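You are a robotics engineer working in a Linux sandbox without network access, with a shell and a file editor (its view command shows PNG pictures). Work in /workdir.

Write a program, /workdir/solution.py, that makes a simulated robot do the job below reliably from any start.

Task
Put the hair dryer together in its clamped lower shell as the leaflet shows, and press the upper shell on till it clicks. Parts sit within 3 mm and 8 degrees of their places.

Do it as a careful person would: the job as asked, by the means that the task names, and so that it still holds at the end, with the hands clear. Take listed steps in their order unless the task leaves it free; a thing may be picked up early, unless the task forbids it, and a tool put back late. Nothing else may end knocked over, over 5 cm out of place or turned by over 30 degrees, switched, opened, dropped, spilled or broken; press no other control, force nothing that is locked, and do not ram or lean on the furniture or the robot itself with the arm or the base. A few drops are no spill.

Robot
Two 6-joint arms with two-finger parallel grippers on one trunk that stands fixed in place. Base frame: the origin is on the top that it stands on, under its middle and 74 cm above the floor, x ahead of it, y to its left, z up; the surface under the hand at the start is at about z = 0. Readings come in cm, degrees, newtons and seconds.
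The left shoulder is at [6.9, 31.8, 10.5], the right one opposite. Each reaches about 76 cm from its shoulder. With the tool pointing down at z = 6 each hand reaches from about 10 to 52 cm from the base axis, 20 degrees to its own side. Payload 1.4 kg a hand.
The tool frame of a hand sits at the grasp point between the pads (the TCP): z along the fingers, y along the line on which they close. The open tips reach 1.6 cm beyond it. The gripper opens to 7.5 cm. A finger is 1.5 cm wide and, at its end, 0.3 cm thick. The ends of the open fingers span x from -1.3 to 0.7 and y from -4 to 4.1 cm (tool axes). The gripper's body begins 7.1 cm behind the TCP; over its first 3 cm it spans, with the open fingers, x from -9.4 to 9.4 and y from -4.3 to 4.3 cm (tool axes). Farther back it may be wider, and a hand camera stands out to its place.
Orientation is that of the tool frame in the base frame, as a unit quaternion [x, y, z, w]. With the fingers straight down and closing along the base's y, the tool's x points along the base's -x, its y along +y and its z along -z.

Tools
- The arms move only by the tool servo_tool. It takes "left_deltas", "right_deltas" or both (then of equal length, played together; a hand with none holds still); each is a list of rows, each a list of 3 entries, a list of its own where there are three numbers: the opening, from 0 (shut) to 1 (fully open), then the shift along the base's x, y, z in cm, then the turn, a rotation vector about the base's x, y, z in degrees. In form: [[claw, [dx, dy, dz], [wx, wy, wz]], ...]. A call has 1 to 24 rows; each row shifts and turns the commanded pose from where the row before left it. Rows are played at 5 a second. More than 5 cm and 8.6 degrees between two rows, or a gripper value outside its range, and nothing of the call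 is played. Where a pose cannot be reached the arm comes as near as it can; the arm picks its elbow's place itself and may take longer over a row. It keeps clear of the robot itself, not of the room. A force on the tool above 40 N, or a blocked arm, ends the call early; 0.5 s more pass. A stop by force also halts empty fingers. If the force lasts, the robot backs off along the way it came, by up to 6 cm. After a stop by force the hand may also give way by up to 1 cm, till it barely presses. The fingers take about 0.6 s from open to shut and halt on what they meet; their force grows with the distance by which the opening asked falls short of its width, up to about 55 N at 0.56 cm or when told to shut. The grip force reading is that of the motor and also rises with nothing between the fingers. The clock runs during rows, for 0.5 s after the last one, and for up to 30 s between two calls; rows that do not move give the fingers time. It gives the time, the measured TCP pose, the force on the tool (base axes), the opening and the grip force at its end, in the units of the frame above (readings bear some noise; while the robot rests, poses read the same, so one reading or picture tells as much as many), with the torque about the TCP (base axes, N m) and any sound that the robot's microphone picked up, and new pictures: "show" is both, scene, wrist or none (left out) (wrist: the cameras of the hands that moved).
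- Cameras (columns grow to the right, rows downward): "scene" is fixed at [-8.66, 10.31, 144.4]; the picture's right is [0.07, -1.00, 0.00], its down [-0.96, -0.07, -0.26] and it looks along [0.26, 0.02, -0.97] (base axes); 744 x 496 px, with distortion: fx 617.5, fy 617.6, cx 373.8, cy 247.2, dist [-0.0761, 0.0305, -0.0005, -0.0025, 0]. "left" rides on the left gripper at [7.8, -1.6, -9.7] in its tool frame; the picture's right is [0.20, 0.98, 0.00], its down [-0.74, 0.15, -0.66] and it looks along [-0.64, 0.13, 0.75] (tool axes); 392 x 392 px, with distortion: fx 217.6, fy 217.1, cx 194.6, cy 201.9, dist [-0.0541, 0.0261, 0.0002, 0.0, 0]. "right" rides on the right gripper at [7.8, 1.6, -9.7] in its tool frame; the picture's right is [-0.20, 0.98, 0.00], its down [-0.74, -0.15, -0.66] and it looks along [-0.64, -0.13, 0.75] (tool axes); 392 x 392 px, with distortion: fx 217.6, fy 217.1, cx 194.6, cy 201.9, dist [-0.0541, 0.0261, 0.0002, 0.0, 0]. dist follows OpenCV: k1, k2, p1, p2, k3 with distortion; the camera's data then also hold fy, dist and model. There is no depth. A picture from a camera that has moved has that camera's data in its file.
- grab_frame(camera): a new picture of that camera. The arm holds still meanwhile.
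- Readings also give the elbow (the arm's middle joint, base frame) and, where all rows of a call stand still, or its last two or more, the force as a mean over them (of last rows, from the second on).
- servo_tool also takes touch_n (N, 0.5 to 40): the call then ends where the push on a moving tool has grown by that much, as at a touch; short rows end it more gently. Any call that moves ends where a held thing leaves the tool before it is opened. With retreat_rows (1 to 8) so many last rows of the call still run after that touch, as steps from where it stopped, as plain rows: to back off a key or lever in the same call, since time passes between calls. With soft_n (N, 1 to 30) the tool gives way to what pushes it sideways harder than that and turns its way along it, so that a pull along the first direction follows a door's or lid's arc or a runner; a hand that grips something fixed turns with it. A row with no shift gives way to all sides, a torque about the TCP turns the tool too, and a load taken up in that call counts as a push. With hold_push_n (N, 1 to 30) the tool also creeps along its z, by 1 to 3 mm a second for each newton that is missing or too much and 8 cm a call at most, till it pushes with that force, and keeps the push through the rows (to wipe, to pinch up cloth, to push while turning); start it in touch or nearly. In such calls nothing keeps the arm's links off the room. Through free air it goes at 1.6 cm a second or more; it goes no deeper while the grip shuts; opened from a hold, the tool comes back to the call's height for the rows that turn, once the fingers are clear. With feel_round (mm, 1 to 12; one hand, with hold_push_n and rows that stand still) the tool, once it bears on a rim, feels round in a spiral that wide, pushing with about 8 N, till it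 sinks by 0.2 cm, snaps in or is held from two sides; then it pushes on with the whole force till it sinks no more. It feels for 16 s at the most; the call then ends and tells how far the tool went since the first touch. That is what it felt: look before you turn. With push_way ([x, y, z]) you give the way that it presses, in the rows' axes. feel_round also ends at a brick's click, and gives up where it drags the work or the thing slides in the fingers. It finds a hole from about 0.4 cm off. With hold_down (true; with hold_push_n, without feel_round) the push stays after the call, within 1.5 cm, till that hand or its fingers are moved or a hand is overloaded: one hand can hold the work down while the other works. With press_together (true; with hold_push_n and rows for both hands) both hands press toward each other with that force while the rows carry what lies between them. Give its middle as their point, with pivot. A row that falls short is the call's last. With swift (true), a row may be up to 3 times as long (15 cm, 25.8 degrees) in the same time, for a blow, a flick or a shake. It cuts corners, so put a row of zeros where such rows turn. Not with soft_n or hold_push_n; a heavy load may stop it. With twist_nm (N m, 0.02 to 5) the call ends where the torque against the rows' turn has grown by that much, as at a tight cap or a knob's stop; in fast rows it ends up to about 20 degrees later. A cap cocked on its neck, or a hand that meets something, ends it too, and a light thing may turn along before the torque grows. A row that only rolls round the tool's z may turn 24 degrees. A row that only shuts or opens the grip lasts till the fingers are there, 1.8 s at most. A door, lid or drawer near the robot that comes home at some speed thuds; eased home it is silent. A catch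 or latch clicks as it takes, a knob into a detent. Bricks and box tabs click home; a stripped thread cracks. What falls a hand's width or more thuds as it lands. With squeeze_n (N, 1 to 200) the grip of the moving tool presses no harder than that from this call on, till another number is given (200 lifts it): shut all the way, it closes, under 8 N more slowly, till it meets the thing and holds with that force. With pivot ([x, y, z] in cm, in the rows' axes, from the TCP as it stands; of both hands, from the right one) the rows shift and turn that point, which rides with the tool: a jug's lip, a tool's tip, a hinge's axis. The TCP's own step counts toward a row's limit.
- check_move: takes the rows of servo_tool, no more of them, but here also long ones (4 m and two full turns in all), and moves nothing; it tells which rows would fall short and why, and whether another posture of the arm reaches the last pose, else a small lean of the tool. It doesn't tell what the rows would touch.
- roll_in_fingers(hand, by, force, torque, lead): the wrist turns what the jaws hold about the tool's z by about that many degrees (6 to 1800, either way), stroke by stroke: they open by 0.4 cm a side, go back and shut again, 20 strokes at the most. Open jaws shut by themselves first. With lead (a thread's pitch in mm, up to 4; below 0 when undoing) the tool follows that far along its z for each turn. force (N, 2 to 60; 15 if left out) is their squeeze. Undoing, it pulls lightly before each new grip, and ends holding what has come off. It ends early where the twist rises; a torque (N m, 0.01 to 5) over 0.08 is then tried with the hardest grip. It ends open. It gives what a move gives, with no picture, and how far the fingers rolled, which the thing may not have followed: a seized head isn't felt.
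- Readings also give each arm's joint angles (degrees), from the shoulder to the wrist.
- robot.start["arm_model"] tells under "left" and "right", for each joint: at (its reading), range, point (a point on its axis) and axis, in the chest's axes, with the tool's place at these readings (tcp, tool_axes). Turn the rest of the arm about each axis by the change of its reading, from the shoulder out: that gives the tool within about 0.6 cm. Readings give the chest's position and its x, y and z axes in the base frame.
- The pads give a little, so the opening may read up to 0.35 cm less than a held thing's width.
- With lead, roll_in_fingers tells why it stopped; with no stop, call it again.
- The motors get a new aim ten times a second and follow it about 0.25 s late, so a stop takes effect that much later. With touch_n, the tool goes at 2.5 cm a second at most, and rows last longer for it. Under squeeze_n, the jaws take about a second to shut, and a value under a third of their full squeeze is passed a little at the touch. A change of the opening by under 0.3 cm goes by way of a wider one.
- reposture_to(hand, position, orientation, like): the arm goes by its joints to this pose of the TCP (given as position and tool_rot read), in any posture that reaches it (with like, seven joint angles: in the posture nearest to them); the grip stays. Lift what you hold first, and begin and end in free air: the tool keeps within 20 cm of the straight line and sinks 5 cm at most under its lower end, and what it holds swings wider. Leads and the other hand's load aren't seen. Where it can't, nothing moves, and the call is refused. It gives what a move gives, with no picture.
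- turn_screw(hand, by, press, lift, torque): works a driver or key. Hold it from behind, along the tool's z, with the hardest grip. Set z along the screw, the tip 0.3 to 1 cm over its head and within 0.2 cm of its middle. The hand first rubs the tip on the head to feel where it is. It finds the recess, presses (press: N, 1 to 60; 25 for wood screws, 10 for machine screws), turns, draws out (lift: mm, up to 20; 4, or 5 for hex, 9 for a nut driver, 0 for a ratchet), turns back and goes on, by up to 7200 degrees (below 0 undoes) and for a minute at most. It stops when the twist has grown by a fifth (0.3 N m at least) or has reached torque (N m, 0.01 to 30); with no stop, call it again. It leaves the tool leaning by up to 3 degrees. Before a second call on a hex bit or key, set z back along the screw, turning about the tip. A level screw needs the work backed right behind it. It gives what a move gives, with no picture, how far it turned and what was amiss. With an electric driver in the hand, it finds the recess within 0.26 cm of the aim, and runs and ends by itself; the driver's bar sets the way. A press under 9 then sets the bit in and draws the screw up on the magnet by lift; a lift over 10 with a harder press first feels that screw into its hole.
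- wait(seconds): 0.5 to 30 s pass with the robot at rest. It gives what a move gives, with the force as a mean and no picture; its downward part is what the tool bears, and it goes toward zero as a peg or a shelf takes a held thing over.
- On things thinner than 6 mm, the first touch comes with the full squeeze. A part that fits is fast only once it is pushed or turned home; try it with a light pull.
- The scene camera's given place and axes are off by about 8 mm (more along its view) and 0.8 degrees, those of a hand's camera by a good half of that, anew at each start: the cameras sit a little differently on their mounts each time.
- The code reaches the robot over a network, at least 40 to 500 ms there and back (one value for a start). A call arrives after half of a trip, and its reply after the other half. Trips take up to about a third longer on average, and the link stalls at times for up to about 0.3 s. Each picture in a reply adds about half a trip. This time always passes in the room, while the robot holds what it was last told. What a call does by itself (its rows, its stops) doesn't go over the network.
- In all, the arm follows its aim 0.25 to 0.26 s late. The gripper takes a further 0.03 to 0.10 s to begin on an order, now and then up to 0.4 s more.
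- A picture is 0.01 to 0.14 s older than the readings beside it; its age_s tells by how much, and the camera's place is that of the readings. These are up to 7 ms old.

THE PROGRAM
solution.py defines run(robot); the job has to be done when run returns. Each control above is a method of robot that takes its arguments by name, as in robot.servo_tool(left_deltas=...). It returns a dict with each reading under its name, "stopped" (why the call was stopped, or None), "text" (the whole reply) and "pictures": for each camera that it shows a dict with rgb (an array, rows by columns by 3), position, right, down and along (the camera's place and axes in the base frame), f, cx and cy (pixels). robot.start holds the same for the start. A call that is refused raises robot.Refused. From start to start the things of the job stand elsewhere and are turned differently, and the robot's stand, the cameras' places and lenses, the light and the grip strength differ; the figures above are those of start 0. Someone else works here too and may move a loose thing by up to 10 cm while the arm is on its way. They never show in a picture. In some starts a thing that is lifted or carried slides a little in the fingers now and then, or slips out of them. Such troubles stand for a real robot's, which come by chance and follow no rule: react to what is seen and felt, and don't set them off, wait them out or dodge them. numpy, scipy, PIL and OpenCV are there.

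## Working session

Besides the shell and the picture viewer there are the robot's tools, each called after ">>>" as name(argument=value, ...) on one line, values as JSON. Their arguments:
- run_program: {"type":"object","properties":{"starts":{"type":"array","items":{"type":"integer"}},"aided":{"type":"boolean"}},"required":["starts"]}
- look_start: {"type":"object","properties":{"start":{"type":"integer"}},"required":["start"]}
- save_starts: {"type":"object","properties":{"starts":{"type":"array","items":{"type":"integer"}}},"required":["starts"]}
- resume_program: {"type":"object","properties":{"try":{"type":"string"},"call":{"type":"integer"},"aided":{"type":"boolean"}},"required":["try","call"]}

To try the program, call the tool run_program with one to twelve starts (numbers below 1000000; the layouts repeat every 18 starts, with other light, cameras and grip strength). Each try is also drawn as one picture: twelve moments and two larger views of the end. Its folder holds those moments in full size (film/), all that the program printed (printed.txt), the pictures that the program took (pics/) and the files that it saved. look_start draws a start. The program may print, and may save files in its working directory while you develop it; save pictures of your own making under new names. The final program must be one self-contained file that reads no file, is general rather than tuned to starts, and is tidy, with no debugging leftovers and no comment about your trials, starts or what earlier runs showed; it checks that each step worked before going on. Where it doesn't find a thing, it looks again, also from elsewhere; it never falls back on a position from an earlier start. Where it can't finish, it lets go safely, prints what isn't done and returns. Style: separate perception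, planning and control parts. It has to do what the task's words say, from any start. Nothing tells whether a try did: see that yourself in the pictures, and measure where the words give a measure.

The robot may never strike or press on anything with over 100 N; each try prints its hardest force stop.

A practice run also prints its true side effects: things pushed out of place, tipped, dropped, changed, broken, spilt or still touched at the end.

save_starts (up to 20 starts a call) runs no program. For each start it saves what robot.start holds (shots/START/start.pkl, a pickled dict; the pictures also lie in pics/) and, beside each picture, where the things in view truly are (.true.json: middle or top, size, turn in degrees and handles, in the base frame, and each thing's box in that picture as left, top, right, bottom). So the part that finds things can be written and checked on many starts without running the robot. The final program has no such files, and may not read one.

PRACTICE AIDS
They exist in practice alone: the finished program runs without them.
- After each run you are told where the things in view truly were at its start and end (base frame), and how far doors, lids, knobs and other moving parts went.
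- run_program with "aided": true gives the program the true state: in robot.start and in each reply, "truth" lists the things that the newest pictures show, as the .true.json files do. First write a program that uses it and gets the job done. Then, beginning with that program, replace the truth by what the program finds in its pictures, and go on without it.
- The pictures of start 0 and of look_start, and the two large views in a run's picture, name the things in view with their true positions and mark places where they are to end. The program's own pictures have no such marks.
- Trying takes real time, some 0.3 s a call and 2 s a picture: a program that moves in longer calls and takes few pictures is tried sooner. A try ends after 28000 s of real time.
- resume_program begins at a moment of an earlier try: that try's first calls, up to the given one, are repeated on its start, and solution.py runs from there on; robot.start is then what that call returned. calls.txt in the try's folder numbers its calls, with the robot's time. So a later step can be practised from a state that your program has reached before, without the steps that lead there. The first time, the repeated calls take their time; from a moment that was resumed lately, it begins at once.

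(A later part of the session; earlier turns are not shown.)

```bash
cd /workdir; cat src/50_planning.py
```

```text
# ======================================================================================================================
# Planning
# ======================================================================================================================

PARK = np.array([0., -30, 0, -35, 0, 0])
CRUISE = 9.        # no loose part is that tall
UNKNOWN = 27.5     # nor is the leaflet
HOVER = 3.5
ROOM = 2.5         # degrees that are kept from the joints' limits ...
EASE = 6.          # ... and where there is a free choice
SNUG = FULL_OPENING - .45    # round anything wider the fingers are set down one after the other
TILTS = grid(range(-180, 180, 90), (0, 10, 20, 30, 40, 43, 47, 50, 60, 70, 80)).sum(1)


def other_hand(hand):
    return HANDS[hand == HANDS[0]]


def raised(T, height):
    """A tool pose drawn back by that much, as nearly upward as open fingers can leave a part."""
    closing = T[..., :3, 1]
    way = np.where(abs(closing[..., 2:]) < .85, unit([0, 0, 1] - closing * closing[..., 2:]), -T[..., :3, 2])
    return shift(*np.moveaxis(height * way, -1, 0)) @ T


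def subdivided(hand, corners, step):
    """Postures along a broken line in joint space, `step` cm or 2.6 times as many degrees apart at the most."""
    path = [corners[0]]
    for a, b in zip(corners, corners[1:]):
        poses = tool_pose(hand, np.linspace(a, b, 9))
        moves = difference(poses[:-1], poses[1:])
        size = max(8 * length(moves[:, :3]).max(), 8 * length(moves[:, 3:]).max() / 2.6, abs(b - a).max() / 3.5)
        path += list(np.linspace(a, b, int(np.ceil(size / step)) + 1)[1:])


class Space:
    """The room that one arm has, with what it holds."""
    MARGIN = .7    # kept by all but the fingers and their load

    def __init__(self, world, hand, opening=None, but=(), loaded=True, other=None):
        self.world, self.hand, self.blocks = world, hand, world.blocks(but)
        self.opening = world.opening[hand] if opening is None else opening
        self.other = world.balls(other_hand(hand)) if other is None else robot_balls(other_hand(hand), other, FULL_OPENING)
        self.floor = 0 if LEAFLET in world.known else UNKNOWN
        part = world.held(hand) if loaded else None
        self.load = [np.insert(apply(world.belief.local(part.name), thinned(part.mesh.points, 80)), 3, .05, 1)] if part else []

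    def measure(self, q, opening=None, margin=MARGIN):
        """For each posture, the least gap to anything and the height of the hand's lowest point."""
        centres, radii = robot_balls(self.hand, q, self.opening if opening is None else opening, self.load)
        radii = radii + margin * (np.arange(len(radii)) < BLUNT_BALL_COUNT)
        upper, wrist = len(LINK_BALLS[0]) + len(LINK_BALLS[1]), ARM_BALL_COUNT
        lowest = (centres[:, upper:, 2] - radii[upper:]).min(1)
        gaps = [lowest - self.floor, (self.world.wall_distance(centres[:, upper - 2:]) - radii[upper - 2:]).min(1) + 2]

        points, sizes = centres[:, upper - 3:], radii[upper - 3:]
        low, high = points.min((0, 1)) - 9, points.max((0, 1)) + 9
        for block in self.blocks:
            if length(block.T[:3, 3] - np.clip(block.T[:3, 3], low, high)) < length(block.half):
                gaps.append((block.distance(points) - sizes).min(1))
        gaps.append((length(centres[:, wrist:, None] - centres[:, None, :upper + 2])
                     - radii[wrist:, None] - radii[:upper + 2]).min((1, 2)) + margin)
        near = length(self.other[0] - np.clip(self.other[0], low, high)) < self.other[1]
        if near.any():
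            gaps.append((length(points[:, :, None] - self.other[0][near]) - sizes[:, None] - self.other[1][near]).min((1, 2)) - 1)
        return np.min(gaps, 0), lowest

    def gaps(self, q, *options):
        return np.concatenate([self.measure(q[k:k + 64], *options)[0] for k in range(0, len(q), 64)])

    def way_out(self, q):
        """Postures that take the hand straight up from q, leaning where that is needed to reach."""
        (gap,), (lowest,) = self.measure(q[None])
        T, heights = tool_pose(self.hand, q), np.arange(0, min(CRUISE + 1.5 - lowest, 12), .7)
        best, merit = q[None], -np.inf
        if len(heights) < 2 or self.floor:
            return best
        outward = -rz(q[0])[:3, 1]
        for lean, axis in [(0, outward)] + [(lean, axis) for lean in (12, 24, 36) for axis in (T[:3, 1], -T[:3, 1], outward)]:
            steps = np.c_[0 * heights, 0 * heights, heights, np.outer(lean * np.clip((heights - 1) / 8, 0, 1), axis)]
            path = joint_angles(self.hand, stepped(T, steps))
            path = path[:np.argmin(np.r_[joint_room(path) > min(ROOM, joint_room(q)) - .5, False])]
            gaps, lows = self.measure(path) if len(path) else ([], [])
            count = np.argmin(np.r_[np.greater(gaps, min(gap, .4) - .15), False])
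            if count and min(lows[count - 1], CRUISE) + min(gaps[count - 1], 1.5) - lean / 30 > merit:
                best, merit = path[:count], min(lows[count - 1], CRUISE) + min(gaps[count - 1], 1.5) - lean / 30
            if merit > CRUISE:
                break
        return best

    def shortfall(self, corners):
        """By how much a way fails to keep its distance. Near its ends it may be as close and as low as they are."""
        path = subdivided(self.hand, corners, 1.5)
        gaps, lows = self.measure(path)
        steps = np.arange(len(path))
        need_gap = np.minimum(1.5, np.minimum(gaps[0] + .1 * steps, gaps[-1] + .1 * steps[::-1]) - .3)
        need_low = np.minimum(CRUISE, np.minimum(lows[0] + .3 * steps, lows[-1] + .3 * steps[::-1]) - 1.5)
        return max((need_gap - gaps).max(), (need_low - lows).max() / 3)

    def path(self, start, goal):
        """Postures from start to goal, one for each row of a move, or None."""
        ends = tool_pose(self.hand, np.array([start, goal]))
        if length(ends[0, :3, 3] - ends[1, :3, 3]) < 10 and abs(goal - start).max() < 40 and self.shortfall([start, goal]) <= 0:
            return subdivided(self.hand, [start, goal], 1.5)
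        out, back = self.way_out(start), self.way_out(goal)[::-1]
        a, b = out[-1], back[0]

        def drawn_in(q, share):
            return q + share * (PARK - q) * [0, 1, 1, 1, 1, 0]
        shares = sorted(grid(*[(0, .12, .3, .6, 1)] * 2).tolist(), key=sum)
        ways = [[a, drawn_in(a, first), drawn_in(b, second), b] for first, second in shares]
        for _ in range(120):
            p, r = (drawn_in(q, self.world.rng.uniform()) + self.world.rng.normal(0, [15, 10, 10, 10, 10, 30]) for q in (a, b))
            ways += [[a, p, r, b]] * bool(joint_room(np.array([p, r])).min() > EASE)
        way, least = None, 1.4
        for other in ways:
            if least > 0 and (shortfall := self.shortfall(other)) < least:
                way, least = other, shortfall
        if way is None:
            return None
        return np.vstack([out[:-1:2], subdivided(self.hand, way, 2.4 if self.load else 3.), back[:0:-2][::-1]])


def free_opening(world, hand, part, T, width, gap):
    """How far the fingers may be open round a part at a grip and above it, keeping that gap to other things."""
    way, space = joint_angles(hand, raised(T, np.c_[[0, 1, 2, HOVER]])), Space(world, hand, but=[part], loaded=False)
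    openings = np.minimum(width + np.array([2.2, 1.5, 1., .7, .5]), FULL_OPENING)
    return next((opening for opening in openings if space.gaps(way, opening, 0).min() > gap), openings[-1])


def camera_poses(world, hand, q):
    return tool_pose(hand, q) @ world.belief.local((hand, 'mount'))


def survey_views(world, hand, count):
    """Postures whose pictures add most to the top view."""
    q = world.rng.uniform([-95, -50, -40, -75, -50, -115], [95, 35, 60, 15, 50, 115], (2500, 6))
    q[:, 3] -= q[:, 1] + q[:, 2]
    q = q[(joint_room(q) > EASE) & (tool_pose(hand, q)[:, 2, 3] > 14)]
    cells = TopView.CELLS[::10, ::10].reshape(-1, 2)
    wanted = (world.wall_distance(cells) > -3 - 20 * (LEAFLET not in world.known)) & (cells[:, 0] > 0)
    wanted &= length(cells - BASE[hand][:2]) < np.minimum(length(cells - BASE[other_hand(hand)][:2]) + 15, 75)
    seen = world.overview.layer(0)[1][::10, ::10].ravel()[wanted]
    cameras = camera_poses(world, hand, q)
    P = apply(inv(cameras), np.insert(cells[wanted], 2, 0, 1))
    x, y = np.moveaxis(P[..., :2] / np.maximum(P[..., 2:], .1), -1, 0)
    worth = ((abs(x) < .8) & (y > -.85) & (y < -.05)) * np.clip(215 * cameras[:, 2:3, 3] / np.square(P).sum(-1), 0, 6) ** 2
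    space, views = Space(world, hand, other=PARK), []
    for _ in range(count):
        gains = np.log((seen + worth + 5) / (seen + 5)).sum(1)
        order = np.argsort(-gains)[:300]
        free = order[space.gaps(q[order]) > 2.5]
        if len(free):
            views.append(q[free[0]])
            seen = seen + worth[free[0]]
    return sorted(views, key=lambda view: view[0])


def close_view(world, hand, target, radius, but=(), avoid=()):
    """Cost and posture of a good look at a target, from another side than the places to avoid; or None."""
    count, rng = 3000, world.rng
    azimuth = np.degrees(np.arctan2(*(target - BASE[hand])[1::-1]))
    swing, pitch, side, roll, far = rng.uniform([-30, -70, -40, -115, 1], [30, 15, 40, 115, 2], (count, 5)).T
    rays = unit(np.c_[rng.uniform([-.3, -.55], [.3, -.2], (count, 2)), np.ones(count)]) * ((18 + radius) * far)[:, None]
    T = rz(azimuth + swing) @ ry(pitch) @ rx(side) @ rz(roll) @ DOWN
    T[:, :3, 3] = target - (T[:, :3, :3] @ apply(world.belief.local((hand, 'mount')), rays)[..., None])[..., 0]
    q = joint_angles(hand, T)
    q, far = q[joint_room(q) > EASE], far[joint_room(q) > EASE]
    eyes = camera_poses(world, hand, q)[:, :3, 3]
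    sight = unit(eyes - target)
    cost = 2 * far + 6 * (sight[:, 2] - .88) ** 2 + abs(q - world.belief.joints(hand)).sum(1) / 400 + abs(q[:, 5]) / 300
    for place in avoid:
        cost += 3 * np.exp(-np.square(sight - unit(place - target)).sum(1) / .3)
    order = np.argsort(cost)[:128]
    if not len(order):
        return None
    gaps, lows = Space(world, hand, other=PARK).measure(q[order])
    lines = target + np.linspace(.08, .9, 25)[:, None] * (eyes[order] - target)[:, None]
    hidden = np.min([block.distance(lines).min(1) for block in world.blocks(but)], 0) < .4
    cost = cost[order] + 4 * hidden + np.where((gaps > 2) & (lows > CRUISE - 1), 0, np.inf)
    return (cost.min(), q[order[cost.argmin()]]) if np.isfinite(cost.min()) else None


@dataclass(eq=False)
class Grip:
    T: np.ndarray        # the tool's pose in the part's frame
    width: float
    cost: float
    taken: bool = False  # a grip that is already taken may come nearer to the limits


@dataclass(eq=False)
class Step:
    """Where a hand is to take hold of a part, or to let go of the one that it holds."""
    hand: str
    tool: np.ndarray
    width: float
    anchor: Thing        # what takes the part in there; none on the table


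def hand_balls(hand, opening):
    return np.vstack([PALM_BALLS, CAMERA_BALL[hand], finger_balls(opening)])


def grips_of(hand, part):
    """All grips that touch a part with the pads alone."""
    grips = []
    for pinch in part.pinches:
        balls = hand_balls(hand, pinch.width + .3)
        for (rank, standoff), side, tilt in product(enumerate(pinch.standoffs), (0, 180), TILTS):
            T = pinch.T @ rz(side) @ ry(tilt) @ shift(-pinch.corner, 0, standoff + TIP) @ DOWN
            gap = min((block.distance(apply(T, balls[:, :3])) - balls[:, 3]).min() for block in part.blocks)
            if abs(tilt) <= 50 if pinch.inside else gap > 0:
                grips.append(Grip(T, pinch.width, pinch.cost + .2 * rank))
    return grips


def table_places(world, part):
    """Poses in which a part can be put down clear of everything, and what each costs."""
    taken = world.wall_distance(TopView.CELLS) < 4
    for block in world.blocks(but=[part]):
        taken |= block.distance(np.insert(TopView.CELLS, 2, min(block.T[2, 3], 5), -1)) < .3
    clear, bare = distance_transform_edt(~taken, TopView.CELL), world.overview.share('table')
    x, y, yaw = grid(np.arange(10, 68, 5), np.arange(-55, 66, 5), np.arange(0, 180 if part.reversible and not part.round else 360, 30)).T
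    usual, present = part.rests[0], part.rest_near(world.pose(part))
    places = np.concatenate([shift(x, y) @ rz(yaw) @ shift(*-part.middle(rest)[:2]) @ rest
                             for rest in [usual, present][:1 + (abs(present - usual).max() > .5)]])
    outline = apply(places, thinned(part.mesh.points, 40))[..., :2]
    at = tuple(np.moveaxis(np.clip((outline - TopView.CELLS[0, 0]) / TopView.CELL, 0, np.subtract(taken.shape, 1)), -1, 0).astype(int))
    free = clear[at].min(1)
    cost = np.exp(-free / 3) + 1.5 * (1 - bare[at].mean(1))
    return places[free > 1.5], cost[free > 1.5]


def press_pose(world, point):
    """The hand that best presses on a point of the dryer, and its pose in the dryer's frame."""
    lean, side, yaw = grid(range(-30, 31, 10), range(-30, 31, 10), range(0, 360, 30)).T
    poses = shift(*point) @ ry(lean) @ rx(side) @ rz(yaw) @ shift(z=TIP) @ DOWN
    options = []
    for hand in HANDS:
        q = joint_angles(hand, shift(z=np.array([[0], [HOVER]])) @ world.pose(LOWER_SHELL) @ poses)
        room = joint_room(q).min(0)
        cost = np.hypot(lean, side) / 20 + np.exp(-room / 8) + abs(q[0, :, 5]) / 200 + length(world.pose(LOWER_SHELL)[:3, 3] - BASE[hand]) / 50
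        order = [k for k in np.argsort(cost) if room[k] > ROOM + 1][:40]
        if order:
            gaps = Space(world, hand, 0., [UPPER_SHELL, *PARTS], other=PARK).gaps(q[0, order])
            options += [(cost[k], hand, poses[k]) for k, gap in zip(order, gaps) if gap > .5]
    return min(options, key=lambda option: option[0])[1:] if options else None


class Router:
    """Finds the best chain of grips that takes a part to its seat. Between two grips the part is put down.
    A move is a hand with a grip; each has a cost at each place. Steps that have failed before are shunned.
    A hand may come nearer to things than its model allows by `slack`."""
    PUT_DOWN, SHUNNED = 2., 1.5

    def __init__(self, world, part, failed=(), slack=.1):
        self.world, self.part, self.failed, self.slack = world, part, failed, slack
        twins, self.twin_costs = part.twins
        spots, spot_costs = table_places(world, part)
        self.anchors = dict.fromkeys(range(len(twins)), LOWER_SHELL)
        if part in DISC_PARTS and RACK in world.known:
            spots = np.concatenate([world.homes(part)[1] @ twins, spots])
            spot_costs = np.r_[self.twin_costs, spot_costs]
            self.anchors.update(dict.fromkeys(range(len(twins), 2 * len(twins)), RACK))
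        self.places = np.concatenate([world.pose(LOWER_SHELL) @ part.seat @ twins, spots, world.pose(part) @ twins])
        self.place_costs = np.r_[self.twin_costs, spot_costs + self.PUT_DOWN, np.full(len(twins), np.inf)]
        self.seats, self.spots, self.origins = np.split(np.arange(len(self.places)), [len(twins), -len(twins)])
        self.spaces = {hand: Space(world, hand, but=[part], loaded=False, other=PARK) for hand in HANDS}
        self.moves = [(hand, grip) for hand in HANDS for grip in grips_of(hand, part)]
        self.fresh = len(self.moves)
        if holder := world.holder(part):
            self.moves += [(holder, Grip(twin @ inv(world.belief.local(part.name)), world.widths[holder], cost, True))
                           for twin, cost in zip(*part.twins)]
        self.costs = np.array([self.reach_costs(*move) for move in self.moves], np.float32)
        self.checked = np.zeros(self.costs.shape, bool)

    def postures(self, hand, grip, places):
        """Joint angles at the grip and above it."""
        T = self.places[places] @ grip.T
        return joint_angles(hand, np.array([T, raised(T, HOVER)]))

    def reach_costs(self, hand, grip):
        belief, balls, T = self.world.belief, hand_balls(hand, grip.width), self.places @ grip.T
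        lean, lowest = 180 - tilt_of(T), (T[:, 2, :3] @ balls[:, :3].T - balls[:, 3]).min(1) + T[:, 2, 3]
        reach = length(T[:, :3, 3] - BASE[hand])
        places = np.flatnonzero((lean < 85) & (lowest > -.6 * grip.taken) & (reach < 78))
        q = self.postures(hand, grip, places)
        room = np.minimum(joint_room(q), joint_room(q - belief.joints(hand) + belief.posture[hand].q)).min(0) + 2.5 * grip.taken
        seated = places < len(self.seats)
        cost = grip.cost + (.6 + .6 * seated) * (lean[places] / 40) ** 2 + seated * np.maximum(reach[places] - 52, 0) / 8
        cost += np.exp(-np.maximum(room - ROOM, 0) / 4)
        for step in self.failed:
            if step.hand == hand and len(places):
                change = difference(step.tool, T[places])
                cost += self.SHUNNED * np.exp(-np.square(change / [3, 3, 3, 25, 25, 25]).sum(1))
        costs = np.full(len(T), np.inf)
        costs[places] = np.where(room > ROOM + 1, cost, np.inf)
        return costs

    def check(self, move, places):
        """Add the cost of tight room to a move at those places. Tells if there was news."""
        places = places[~self.checked[move, places] & np.isfinite(self.costs[move, places])]
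        if len(places):
            hand, grip = self.moves[move]
            q = self.postures(hand, grip, places).reshape(-1, 6)
            opening = grip.width + (1.2 if grip.width > SNUG else .5)
            wide, narrow = (self.spaces[hand].gaps(q, *options).reshape(2, -1).min(0) + .2 * grip.taken
                            for options in ((opening,), (grip.width, .15)))
            wide = np.minimum(wide, narrow)
            cost = .5 * np.exp(-np.maximum(wide, 0) / .15) + 12 * np.maximum(-wide, 0)
            self.costs[move, places] += np.where(narrow > -self.slack - .4 * grip.taken, cost, np.inf)
            self.checked[move, places] = True
        return len(places) > 0

    def chain(self):
        """Total cost, and the (move, from, to) of each step of the cheapest chain as far as it has been checked."""
        onward, stages = np.full(len(self.places), np.inf), []
        for _ in range(4):
            onward[self.seats] = 0
            totals = self.costs + (self.place_costs + onward).astype(np.float32)
            targets, carried = totals.argmin(1), totals.min(1)
            picks = (self.costs + carried[:, None])[:self.fresh]
            stages.append((targets, picks.argmin(0)))
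            onward = picks.min(0)
        held = len(self.moves) > self.fresh
        starts = carried[self.fresh:] if held else onward[self.origins] + self.twin_costs
        steps, place = [], None if held else self.origins[starts.argmin()]
        for targets, picks in stages[::-1]:
            move = self.fresh + starts.argmin() if place is None else picks[place]
            steps.append((move, place, targets[move]))
            place = targets[move]
            if place in self.seats:
                break
        return starts.min(), steps

    def step(self, move, place):
        hand, grip = self.moves[move]
        return Step(hand, self.places[place] @ grip.T, grip.width, self.anchors.get(place))

    def next_step(self):
        """The first step of the best chain, or None."""
        for _ in range(1500):
            cost, steps = self.chain()
            if not np.isfinite(cost):
                return None
            news = False
            for move, origin, target in steps:
                news |= self.check(move, np.unique([target, *([] if origin is None else [origin])]))
                if news:
                    self.check(move, np.argsort(self.costs[move] + self.place_costs)[:12])
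            if not news:
                move, origin, target = steps[0]
                return self.step(move, target if origin is None else origin)
        return None

    def way_down(self):
        """A step that puts the part that is held down anywhere, or None."""
        move = self.fresh + self.twin_costs.argmin()
        self.check(move, self.spots[np.argsort((self.costs[move] + self.place_costs)[self.spots])[:100]])
        costs = np.where(self.checked[move], self.costs[move] + self.place_costs, np.inf)[self.spots]
        return self.step(move, self.spots[costs.argmin()]) if np.isfinite(costs.min()) else None
```

```bash
cd /workdir; cat src/70_job.py
```

```text
# ======================================================================================================================
# Control: the job
# ======================================================================================================================

class Assembly:
    TRIES = 40                                   # steps that one part may take
    PATIENCE = 6                                 # times that the same setback may come
    SQUEEZE = 35.
    MOVED = [1.5, 1.5, .1, 1, 1, 12]             # what may have happened to a part on the table ...
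    SLIPPED = [.3, .01, .4, .1, 8, .1]           # ... in the fingers ...
    NUDGED = [.4, .4, .4, 5, 5, 5]               # ... and in the dryer

    def __init__(self, robot):
        self.robot, self.world = robot, World(robot.start)
        self.arms = {hand: Arm(robot, self.world, hand) for hand in HANDS}
        self.fitted, self.oriented, self.trusted, self.failed = [], set(), None, []

    # ---- looking

    def park(self, hand):
        if abs(self.world.belief.joints(hand) - PARK).max() > 5:
            self.arms[hand].travel(PARK)

    def arm(self, hand):
        """An arm to work with, once the other is out of its way."""
        self.park(other_hand(hand))
        return self.arms[hand]

    def scene(self):
        return self.world.picture('scene', self.robot.grab_frame(camera='scene')['pictures']['scene'])

    def look(self, arm, anchor=None):
        """A picture from a hand, which also tells anew where the arm is against the fixture and the rack.
        The anchor is the one of them that has to be in it."""
        world, picture = self.world, arm.look()
        for thing in (LOWER_SHELL, RACK):
            if thing in world.known and world.best_pictures([picture], thing, world.pose(thing), .03):
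                if not world.track(picture, thing) and thing is anchor:
                    world.belief.slacken(arm.hand, .7)
                    world.track(picture, thing)
        return picture

    def prepare(self):
        """Find how the cameras sit on the hands, raise the arms and find the workplace."""
        world = self.world
        world.survey.append(world.picture('scene', self.robot.start['pictures']['scene']))
        world.map_room()
        for hand in HANDS:
            world.calibrate(world.picture(hand, self.robot.start['pictures'][hand]))
        for hand in HANDS:
            self.park(hand)
        world.survey.append(self.scene())
        world.study_survey()
        for _ in range(3):
            self.survey()
            if all(thing in world.known for thing in (LOWER_SHELL, RACK, LEAFLET)):
                break
        if LOWER_SHELL not in world.known:
            raise Setback('the lower shell was not found')
        self.take_stock(world.survey[::-1][:-1])

    def survey(self, count=3):
        """Look over the table with both hands."""
        world, pictures = self.world, []
        for hand in HANDS:
            for k, q in enumerate(survey_views(world, hand, count)):
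                with suppress(Setback):
                    self.arm(hand).travel(q, (5., 2.6)[k % 2])
                    pictures.append(self.arms[hand].look())
                    world.calibrate(pictures[-1])
                    for thing in (LOWER_SHELL, RACK, LEAFLET):
                        if thing in world.known and world.best_pictures(pictures[-1:], thing, world.pose(thing)):
                            world.track(pictures[-1], thing)
        world.survey += pictures
        world.study_survey()
        return pictures

    def take_stock(self, pictures):
        """Look for the parts whose places are not known, those that are plainest to see first."""
        for part in sorted(PARTS, key=lambda part: (part is not UPPER_SHELL, -part.clarity)):
            if part not in self.world.known and part not in self.fitted:
                self.world.recognise(part, pictures)

    def close_look(self, place, thing, earlier=()):
        """A picture of a place from near by, from another side than the earlier ones."""
        eyes = [picture.pose[:3, 3] for picture in earlier]
        views = [(*view, hand) for hand in HANDS if (view := close_view(self.world, hand, place, thing.mesh.radius, [thing], eyes))]
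        if not views:
            raise Setback(f'no way to look at the {thing.name}')
        _, q, hand = min(views, key=lambda view: view[0] + 2 * bool(earlier and view[2] != earlier[0].camera))
        self.arm(hand).travel(q, FULL_OPENING)
        return self.look(self.arms[hand])

    def inspect(self, part, place):
        """Find out how a part lies near that place, from two sides or more."""
        world = self.world
        hints = [world.pose(part)] if part in world.known else []
        earlier = hints if part in self.oriented else []
        hints = hints + [T for T in world.homes(part) if length(part.middle(T) - place) < 4]
        pictures = [self.close_look(place, part)]
        for enough in (np.inf, part.sure, World.GOOD + .05, World.GOOD + .05):
            quality = world.recognise(part, pictures, place, hints)
            if quality > enough and world.settle_direction(part, pictures, earlier):
                self.oriented.add(part)
                self.check_neighbours(part, pictures)
                return True
            if len(pictures) == 4 or len(pictures) > 1 and not quality:
                return False
            place = part.middle(world.pose(part)) if quality else place
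            pictures.append(self.close_look(place, part, pictures))

    def confirm(self, part, picture):
        """Tell whether a part is where it has been left, looking from other sides if a picture leaves doubt."""
        pictures = [picture]
        while not self.world.bears_out(pictures[-1], part):
            if len(pictures) == 3:
                return False
            pictures.append(self.close_look(part.middle(self.world.pose(part)), part, pictures))
        return True

    def check_neighbours(self, part, pictures):
        """Bring the loose parts around a part up to date, so that the hand keeps clear of them."""
        world = self.world
        for other in PARTS:
            if other in world.known and other not in [part, *self.fitted, *DISC_PARTS]:
                T = world.pose(other)
                near = length(other.middle(T) - part.middle(world.pose(part))) < 10 + other.mesh.radius
                views = world.best_pictures(pictures, other, T)[:2] if near else []
                if views and not any([world.track(picture, other, self.MOVED) for picture in views]):
                    if not world.recognise(other, pictures, other.middle(T)):
                        world.put(other, T, self.MOVED)

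    def find(self, part):
        """Make sure of a loose part: where it was seen last, then wherever new pictures suggest."""
        world = self.world
        if part in world.known and self.inspect(part, part.middle(world.pose(part))):
            return
        for thorough in (False, True):
            world.forget(part)
            pictures = self.survey() if thorough else []
            for hand in HANDS:
                self.park(hand)
            pictures.append(self.scene())
            seen = [part.middle(world.pose(part))] if world.recognise(part, pictures) else []
            for place in seen or world.candidates(part, part.rests + part.props, pictures)[:1 + 2 * thorough]:
                if self.inspect(part, place):
                    return
        world.forget(part)
        raise Setback(f'the {part.name} was not found')

    # ---- handling

    def above(self, hand, T):
        q = self.world.belief.joints_for(hand, raised(T, HOVER))
        if joint_room(q) < -1:
            raise Setback(f'the {hand} hand cannot reach there')
        return q

    def pick(self, arm, part, planned, width):
        world, hand = self.world, arm.hand
        grip, opening = inv(world.pose(part)) @ planned, free_opening(world, hand, part, planned, width, .1)
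        arm.travel(self.above(hand, planned), opening)
        for height, leeway in ((HOVER, self.MOVED), (1.6, None)):
            arm.settle(raised(world.pose(part) @ grip, height), .05 * height + .05)
            fit = world.track(self.look(arm), part, leeway)
            change = difference(planned, world.pose(part) @ grip)
            if leeway and not fit or length(change[:3]) > 2.5 or length(change[3:]) > 15:
                raise Setback(f'the {part.name} is not where it was')
        self.reach_round(arm, part, world.pose(part) @ grip, width, opening)
        self.grasp(arm, width, opening)
        felt, world.widths[hand] = part.as_felt(grip, width, world.opening[hand])
        if not self.holds(arm):
            self.let_go(arm, opening)
            raise Setback(f'the fingers did not close on the {part.name}')
        off = untwist(inv(arm.tool) @ world.pose(part) @ grip) * [1, 0, 1, 0, 1, 0]
        world.put(part, twist(off) @ inv(felt), [.1, .03, .1, .5, 2, .5], hand)
        arm.glide(shift(z=HOVER) @ arm.tool, .5)
        self.check_hold(arm, part)

    def reach_round(self, arm, part, goal, width, opening):
        """Bring the open fingers to their grip. Where that is low, they go down till they touch."""
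        underside = apply(self.world.pose(part), part.mesh.vertices)[:, 2].min()
        height = apply(goal, finger_balls(opening)[:, :3])[:, 2].min() - underside
        if width > SNUG and height < .9:
            arm.straddle(goal)
        else:
            if opening < width + 1.2 and abs(goal[2, 1]) < .1:
                arm.line_up(goal, .3, .06)
            if height > .3:
                return arm.settle(goal, .08, .12)
            arm.lower(goal, .07)
        arm.glide(arm.tool)

    def grasp(self, arm, width, opening):
        """Shut the fingers. Where they meet something wider than is due, try a little higher."""
        for retry in (True, True, False):
            arm.set_opening(0, squeeze_n=self.SQUEEZE)
            if not retry or self.world.opening[arm.hand] < width + .3:
                return
            arm.set_opening(opening)
            arm.settle(raised(arm.tool, .3), .08, .08)

    def holds(self, arm):
        return -.36 < self.world.opening[arm.hand] - self.world.widths[arm.hand] < .3 and self.world.opening[arm.hand] > .1

    def check_hold(self, arm, part, anchor=None):
        """See that a part is still in the fingers, and how."""
        if not self.holds(arm):
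            raise Setback(f'the {part.name} slipped out')
        self.world.track(self.look(arm, anchor), part, self.SLIPPED)

    def let_go(self, arm, opening):
        """Stop pressing, open the fingers as far as there is room, and draw them up."""
        arm.glide(arm.tool)
        part = self.world.held(arm.hand)
        if part:
            self.world.belief.hand_over(part.name, None)
        arm.set_opening(opening)
        reached = self.world.opening[arm.hand]
        if reached < min(opening, FULL_OPENING) - .12:
            arm.set_opening(reached - .05)
        arm.glide(raised(arm.tool, HOVER), .5)

    def put_down(self, arm, part, place):
        world = self.world
        place = shift(z=world.support(part.middle(place)[:2], 1.)[0]) @ place

        def goal():
            return place @ inv(world.belief.local(part.name))
        arm.travel(self.above(arm.hand, goal()))
        self.check_hold(arm, part)
        arm.settle(shift(z=1.6) @ goal(), .3, .4)
        arm.line_up(goal(), .9, .3)
        arm.lower(goal())
        world.touch_down(part, place[2, 3])
        self.let_go(arm, world.widths[arm.hand] + 1.2)
        world.belief.loosen(part.name, [.2, .2, .05, 1, 1, 3])
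        self.trusted = part if world.track(self.look(arm), part, self.MOVED) else None

    def work_in(self, arm, goal):
        """Lower a part into its seat, wriggling where it catches. Gives the height that seems to be left."""
        for size in (0, .45, .65, .85):
            if size:
                arm.wriggle(goal, size)
            arm.lower(goal, .07, arm.FIRM if size else arm.TOUCH)
            if arm.height_over(goal) < .2:
                break
        return arm.height_over(goal) if length(difference(arm.tool, goal)[:2]) < .35 else np.inf

    def insert(self, arm, part, anchor, seat):
        """Set a part into the lower shell or the rack."""
        world, entry = self.world, part.entry + .3 * (anchor is RACK)

        def goal():
            return world.pose(anchor) @ seat @ inv(world.belief.local(part.name))
        arm.travel(self.above(arm.hand, goal()))
        self.check_hold(arm, part, anchor)
        for allowed in (.3, .55 * part.entry, .55 * part.entry):
            arm.settle(shift(z=entry + 1.3) @ goal(), .2, .3)
            arm.line_up(goal(), entry + .8, .15)
            self.check_hold(arm, part, anchor)
            arm.line_up(goal(), entry + .25, .05)
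            if (left := self.work_in(arm, goal())) < allowed:
                break
            arm.glide(shift(z=entry + 2) @ goal())
            world.belief.loosen(part.name, np.multiply(self.SLIPPED, .25))
        else:
            raise Setback(f'the {part.name} did not go in')
        self.let_go(arm, free_opening(world, arm.hand, part, goal(), world.widths[arm.hand], .3))
        world.belief.loosen(part.name, [.08, .08, .1, 1, 1, 1])
        self.trusted = part if left < .3 and self.confirm(part, self.look(arm)) else None

    def press(self, point):
        """Press on a point of the upper shell with shut fingers, harder and harder till it clicks."""
        world = self.world
        hand, T = press_pose(world, point) or (None, None)
        if hand is None:
            raise Setback('no hand can press there')
        arm = self.arm(hand)
        arm.travel(self.above(hand, world.pose(LOWER_SHELL) @ T), 0.)
        self.look(arm, LOWER_SHELL)
        goal = world.pose(LOWER_SHELL) @ T
        arm.settle(shift(z=1.6) @ goal, .2, .3)
        arm.line_up(goal, .9, .15)
        arm.lower(goal)
        for depth in (1.4, 2.2, 3., 3.6):
            arm.push(goal, depth)
            if arm.clicked or arm.reply[f'{hand}_force'][2] > 25:
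                break
        arm.glide(shift(z=HOVER) @ goal)
        world.track(self.look(arm), UPPER_SHELL, self.NUDGED)

    def in_place(self, part):
        distance, angle = part.misfit(self.world.in_dryer(part))
        return distance < .28 and angle < 7

    # ---- the job

    def advance(self, part):
        """Tell whether a part is in its place. If it is not, take it one step nearer."""
        world = self.world
        if not world.holder(part) and self.trusted is not part:
            self.find(part)
        if world.evidence.get(part, 0) < 0:
            world.turn_round(part)
        if not world.holder(part) and self.in_place(part):
            return True
        self.trusted = None
        step = Router(world, part, self.failed).next_step() or Router(world, part, self.failed, .5).next_step()
        if step is None:
            raise Setback(f'no grip takes the {part.name} to its place')
        self.failed.append(step)
        self.carry_out(step, part)
        self.failed = self.failed[:-1] if world.holder(part) else []
        return False

    def carry_out(self, step, part):
        world, arm = self.world, self.arm(step.hand)
        if not world.holder(part):
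            self.pick(arm, part, step.tool, step.width)
        elif step.anchor:
            self.insert(arm, part, step.anchor, inv(world.pose(step.anchor)) @ step.tool @ world.belief.local(part.name))
        else:
            self.put_down(arm, part, step.tool @ world.belief.local(part.name))

    def recover(self):
        """After a setback, see what the hands still hold, and take them out of the work."""
        world = self.world
        for arm in self.arms.values():
            with suppress(Setback):
                stopped = arm.reply.get('stopped')
                arm.send([arm.command] * 4)
                if stopped:
                    arm.resync()
            part = world.held(arm.hand)
            if part and not self.holds(arm):
                T = world.pose(part)
                self.oriented.discard(part)
                world.put(part, shift(z=min(0, part.seat[2, 3] - T[2, 3])) @ T, self.MOVED)

    def fit(self, part):
        """Bring a part to its place."""
        self.trusted = part if part in DISC_PARTS and part in self.world.known else None
        self.failed, setbacks = [], []
        for _ in range(self.TRIES):
            try:
                if self.advance(part):
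                    self.fitted.append(part)
                    return
            except Setback as setback:
                print(f'{part.name}: {setback}')
                self.recover()
                setbacks.append(str(setback))
                if setbacks.count(setbacks[-1]) == self.PATIENCE:
                    break
        raise Setback(f'the {part.name} could not be fitted')

    def check_inside(self):
        """Look at all that has been fitted. Gives the parts that are not in their places."""
        world, doubted = self.world, list(self.fitted)
        for part in doubted:
            world.belief.loosen(part.name, [.05, .05, .05, 1, 1, 1])
        pictures = []
        while doubted and len(pictures) < 6:
            pictures.append(self.close_look(doubted[0].middle(world.pose(doubted[0])), doubted[0], pictures[-1:]))
            shown = [part for part in doubted if world.best_pictures(pictures[-1:], part, world.pose(part))]
            good = [part for part in shown if world.bears_out(pictures[-1], part) and self.in_place(part)]
            doubted = [part for part in doubted[1:] + doubted[:1] if part not in good]
        return [part for part in PARTS if part in doubted]

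    def close(self):
        """Set the upper shell on and press it till it clicks."""
        for arm in self.arms.values():
            arm.clicked = False
        self.fit(UPPER_SHELL)
        for point in PRESS_POINTS:
            try:
                self.press(point)
            except Setback as setback:
                print(f'pressing: {setback}')
                self.recover()
            if any(arm.clicked for arm in self.arms.values()):
                return
        raise Setback('the upper shell did not click')

    def give_up(self, arm, part):
        """Put a held part down at a free place, or else on what is below it."""
        world = self.world
        with suppress(Setback):
            if step := Router(world, part).way_down():
                self.carry_out(step, part)
        with suppress(Setback):
            if world.holder(part):
                arm.lower(shift(z=-apply(world.pose(part), part.mesh.vertices)[:, 2].min()) @ arm.tool)
                self.let_go(arm, world.widths[arm.hand] + 1.2)

    def withdraw(self):
        """Put down what is still held and take the hands clear."""
        for arm in self.arms.values():
            if part := self.world.held(arm.hand):
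                self.give_up(arm, part)
            with suppress(Setback):
                self.park(arm.hand)

    def run(self):
        try:
            self.prepare()
            for part in PARTS[:-1]:
                self.fit(part)
            for part in self.check_inside():
                self.fitted.remove(part)
                self.fit(part)
            self.close()
            print('The hair dryer is assembled and its upper shell has clicked home.')
        except Setback as setback:
            missing = ', '.join(part.name for part in PARTS if part not in self.fitted) or 'none'
            print(f'Not done: {setback}. Parts that are not in their places: {missing}.')
        self.withdraw()


def run(robot):
    Assembly(robot).run()
```

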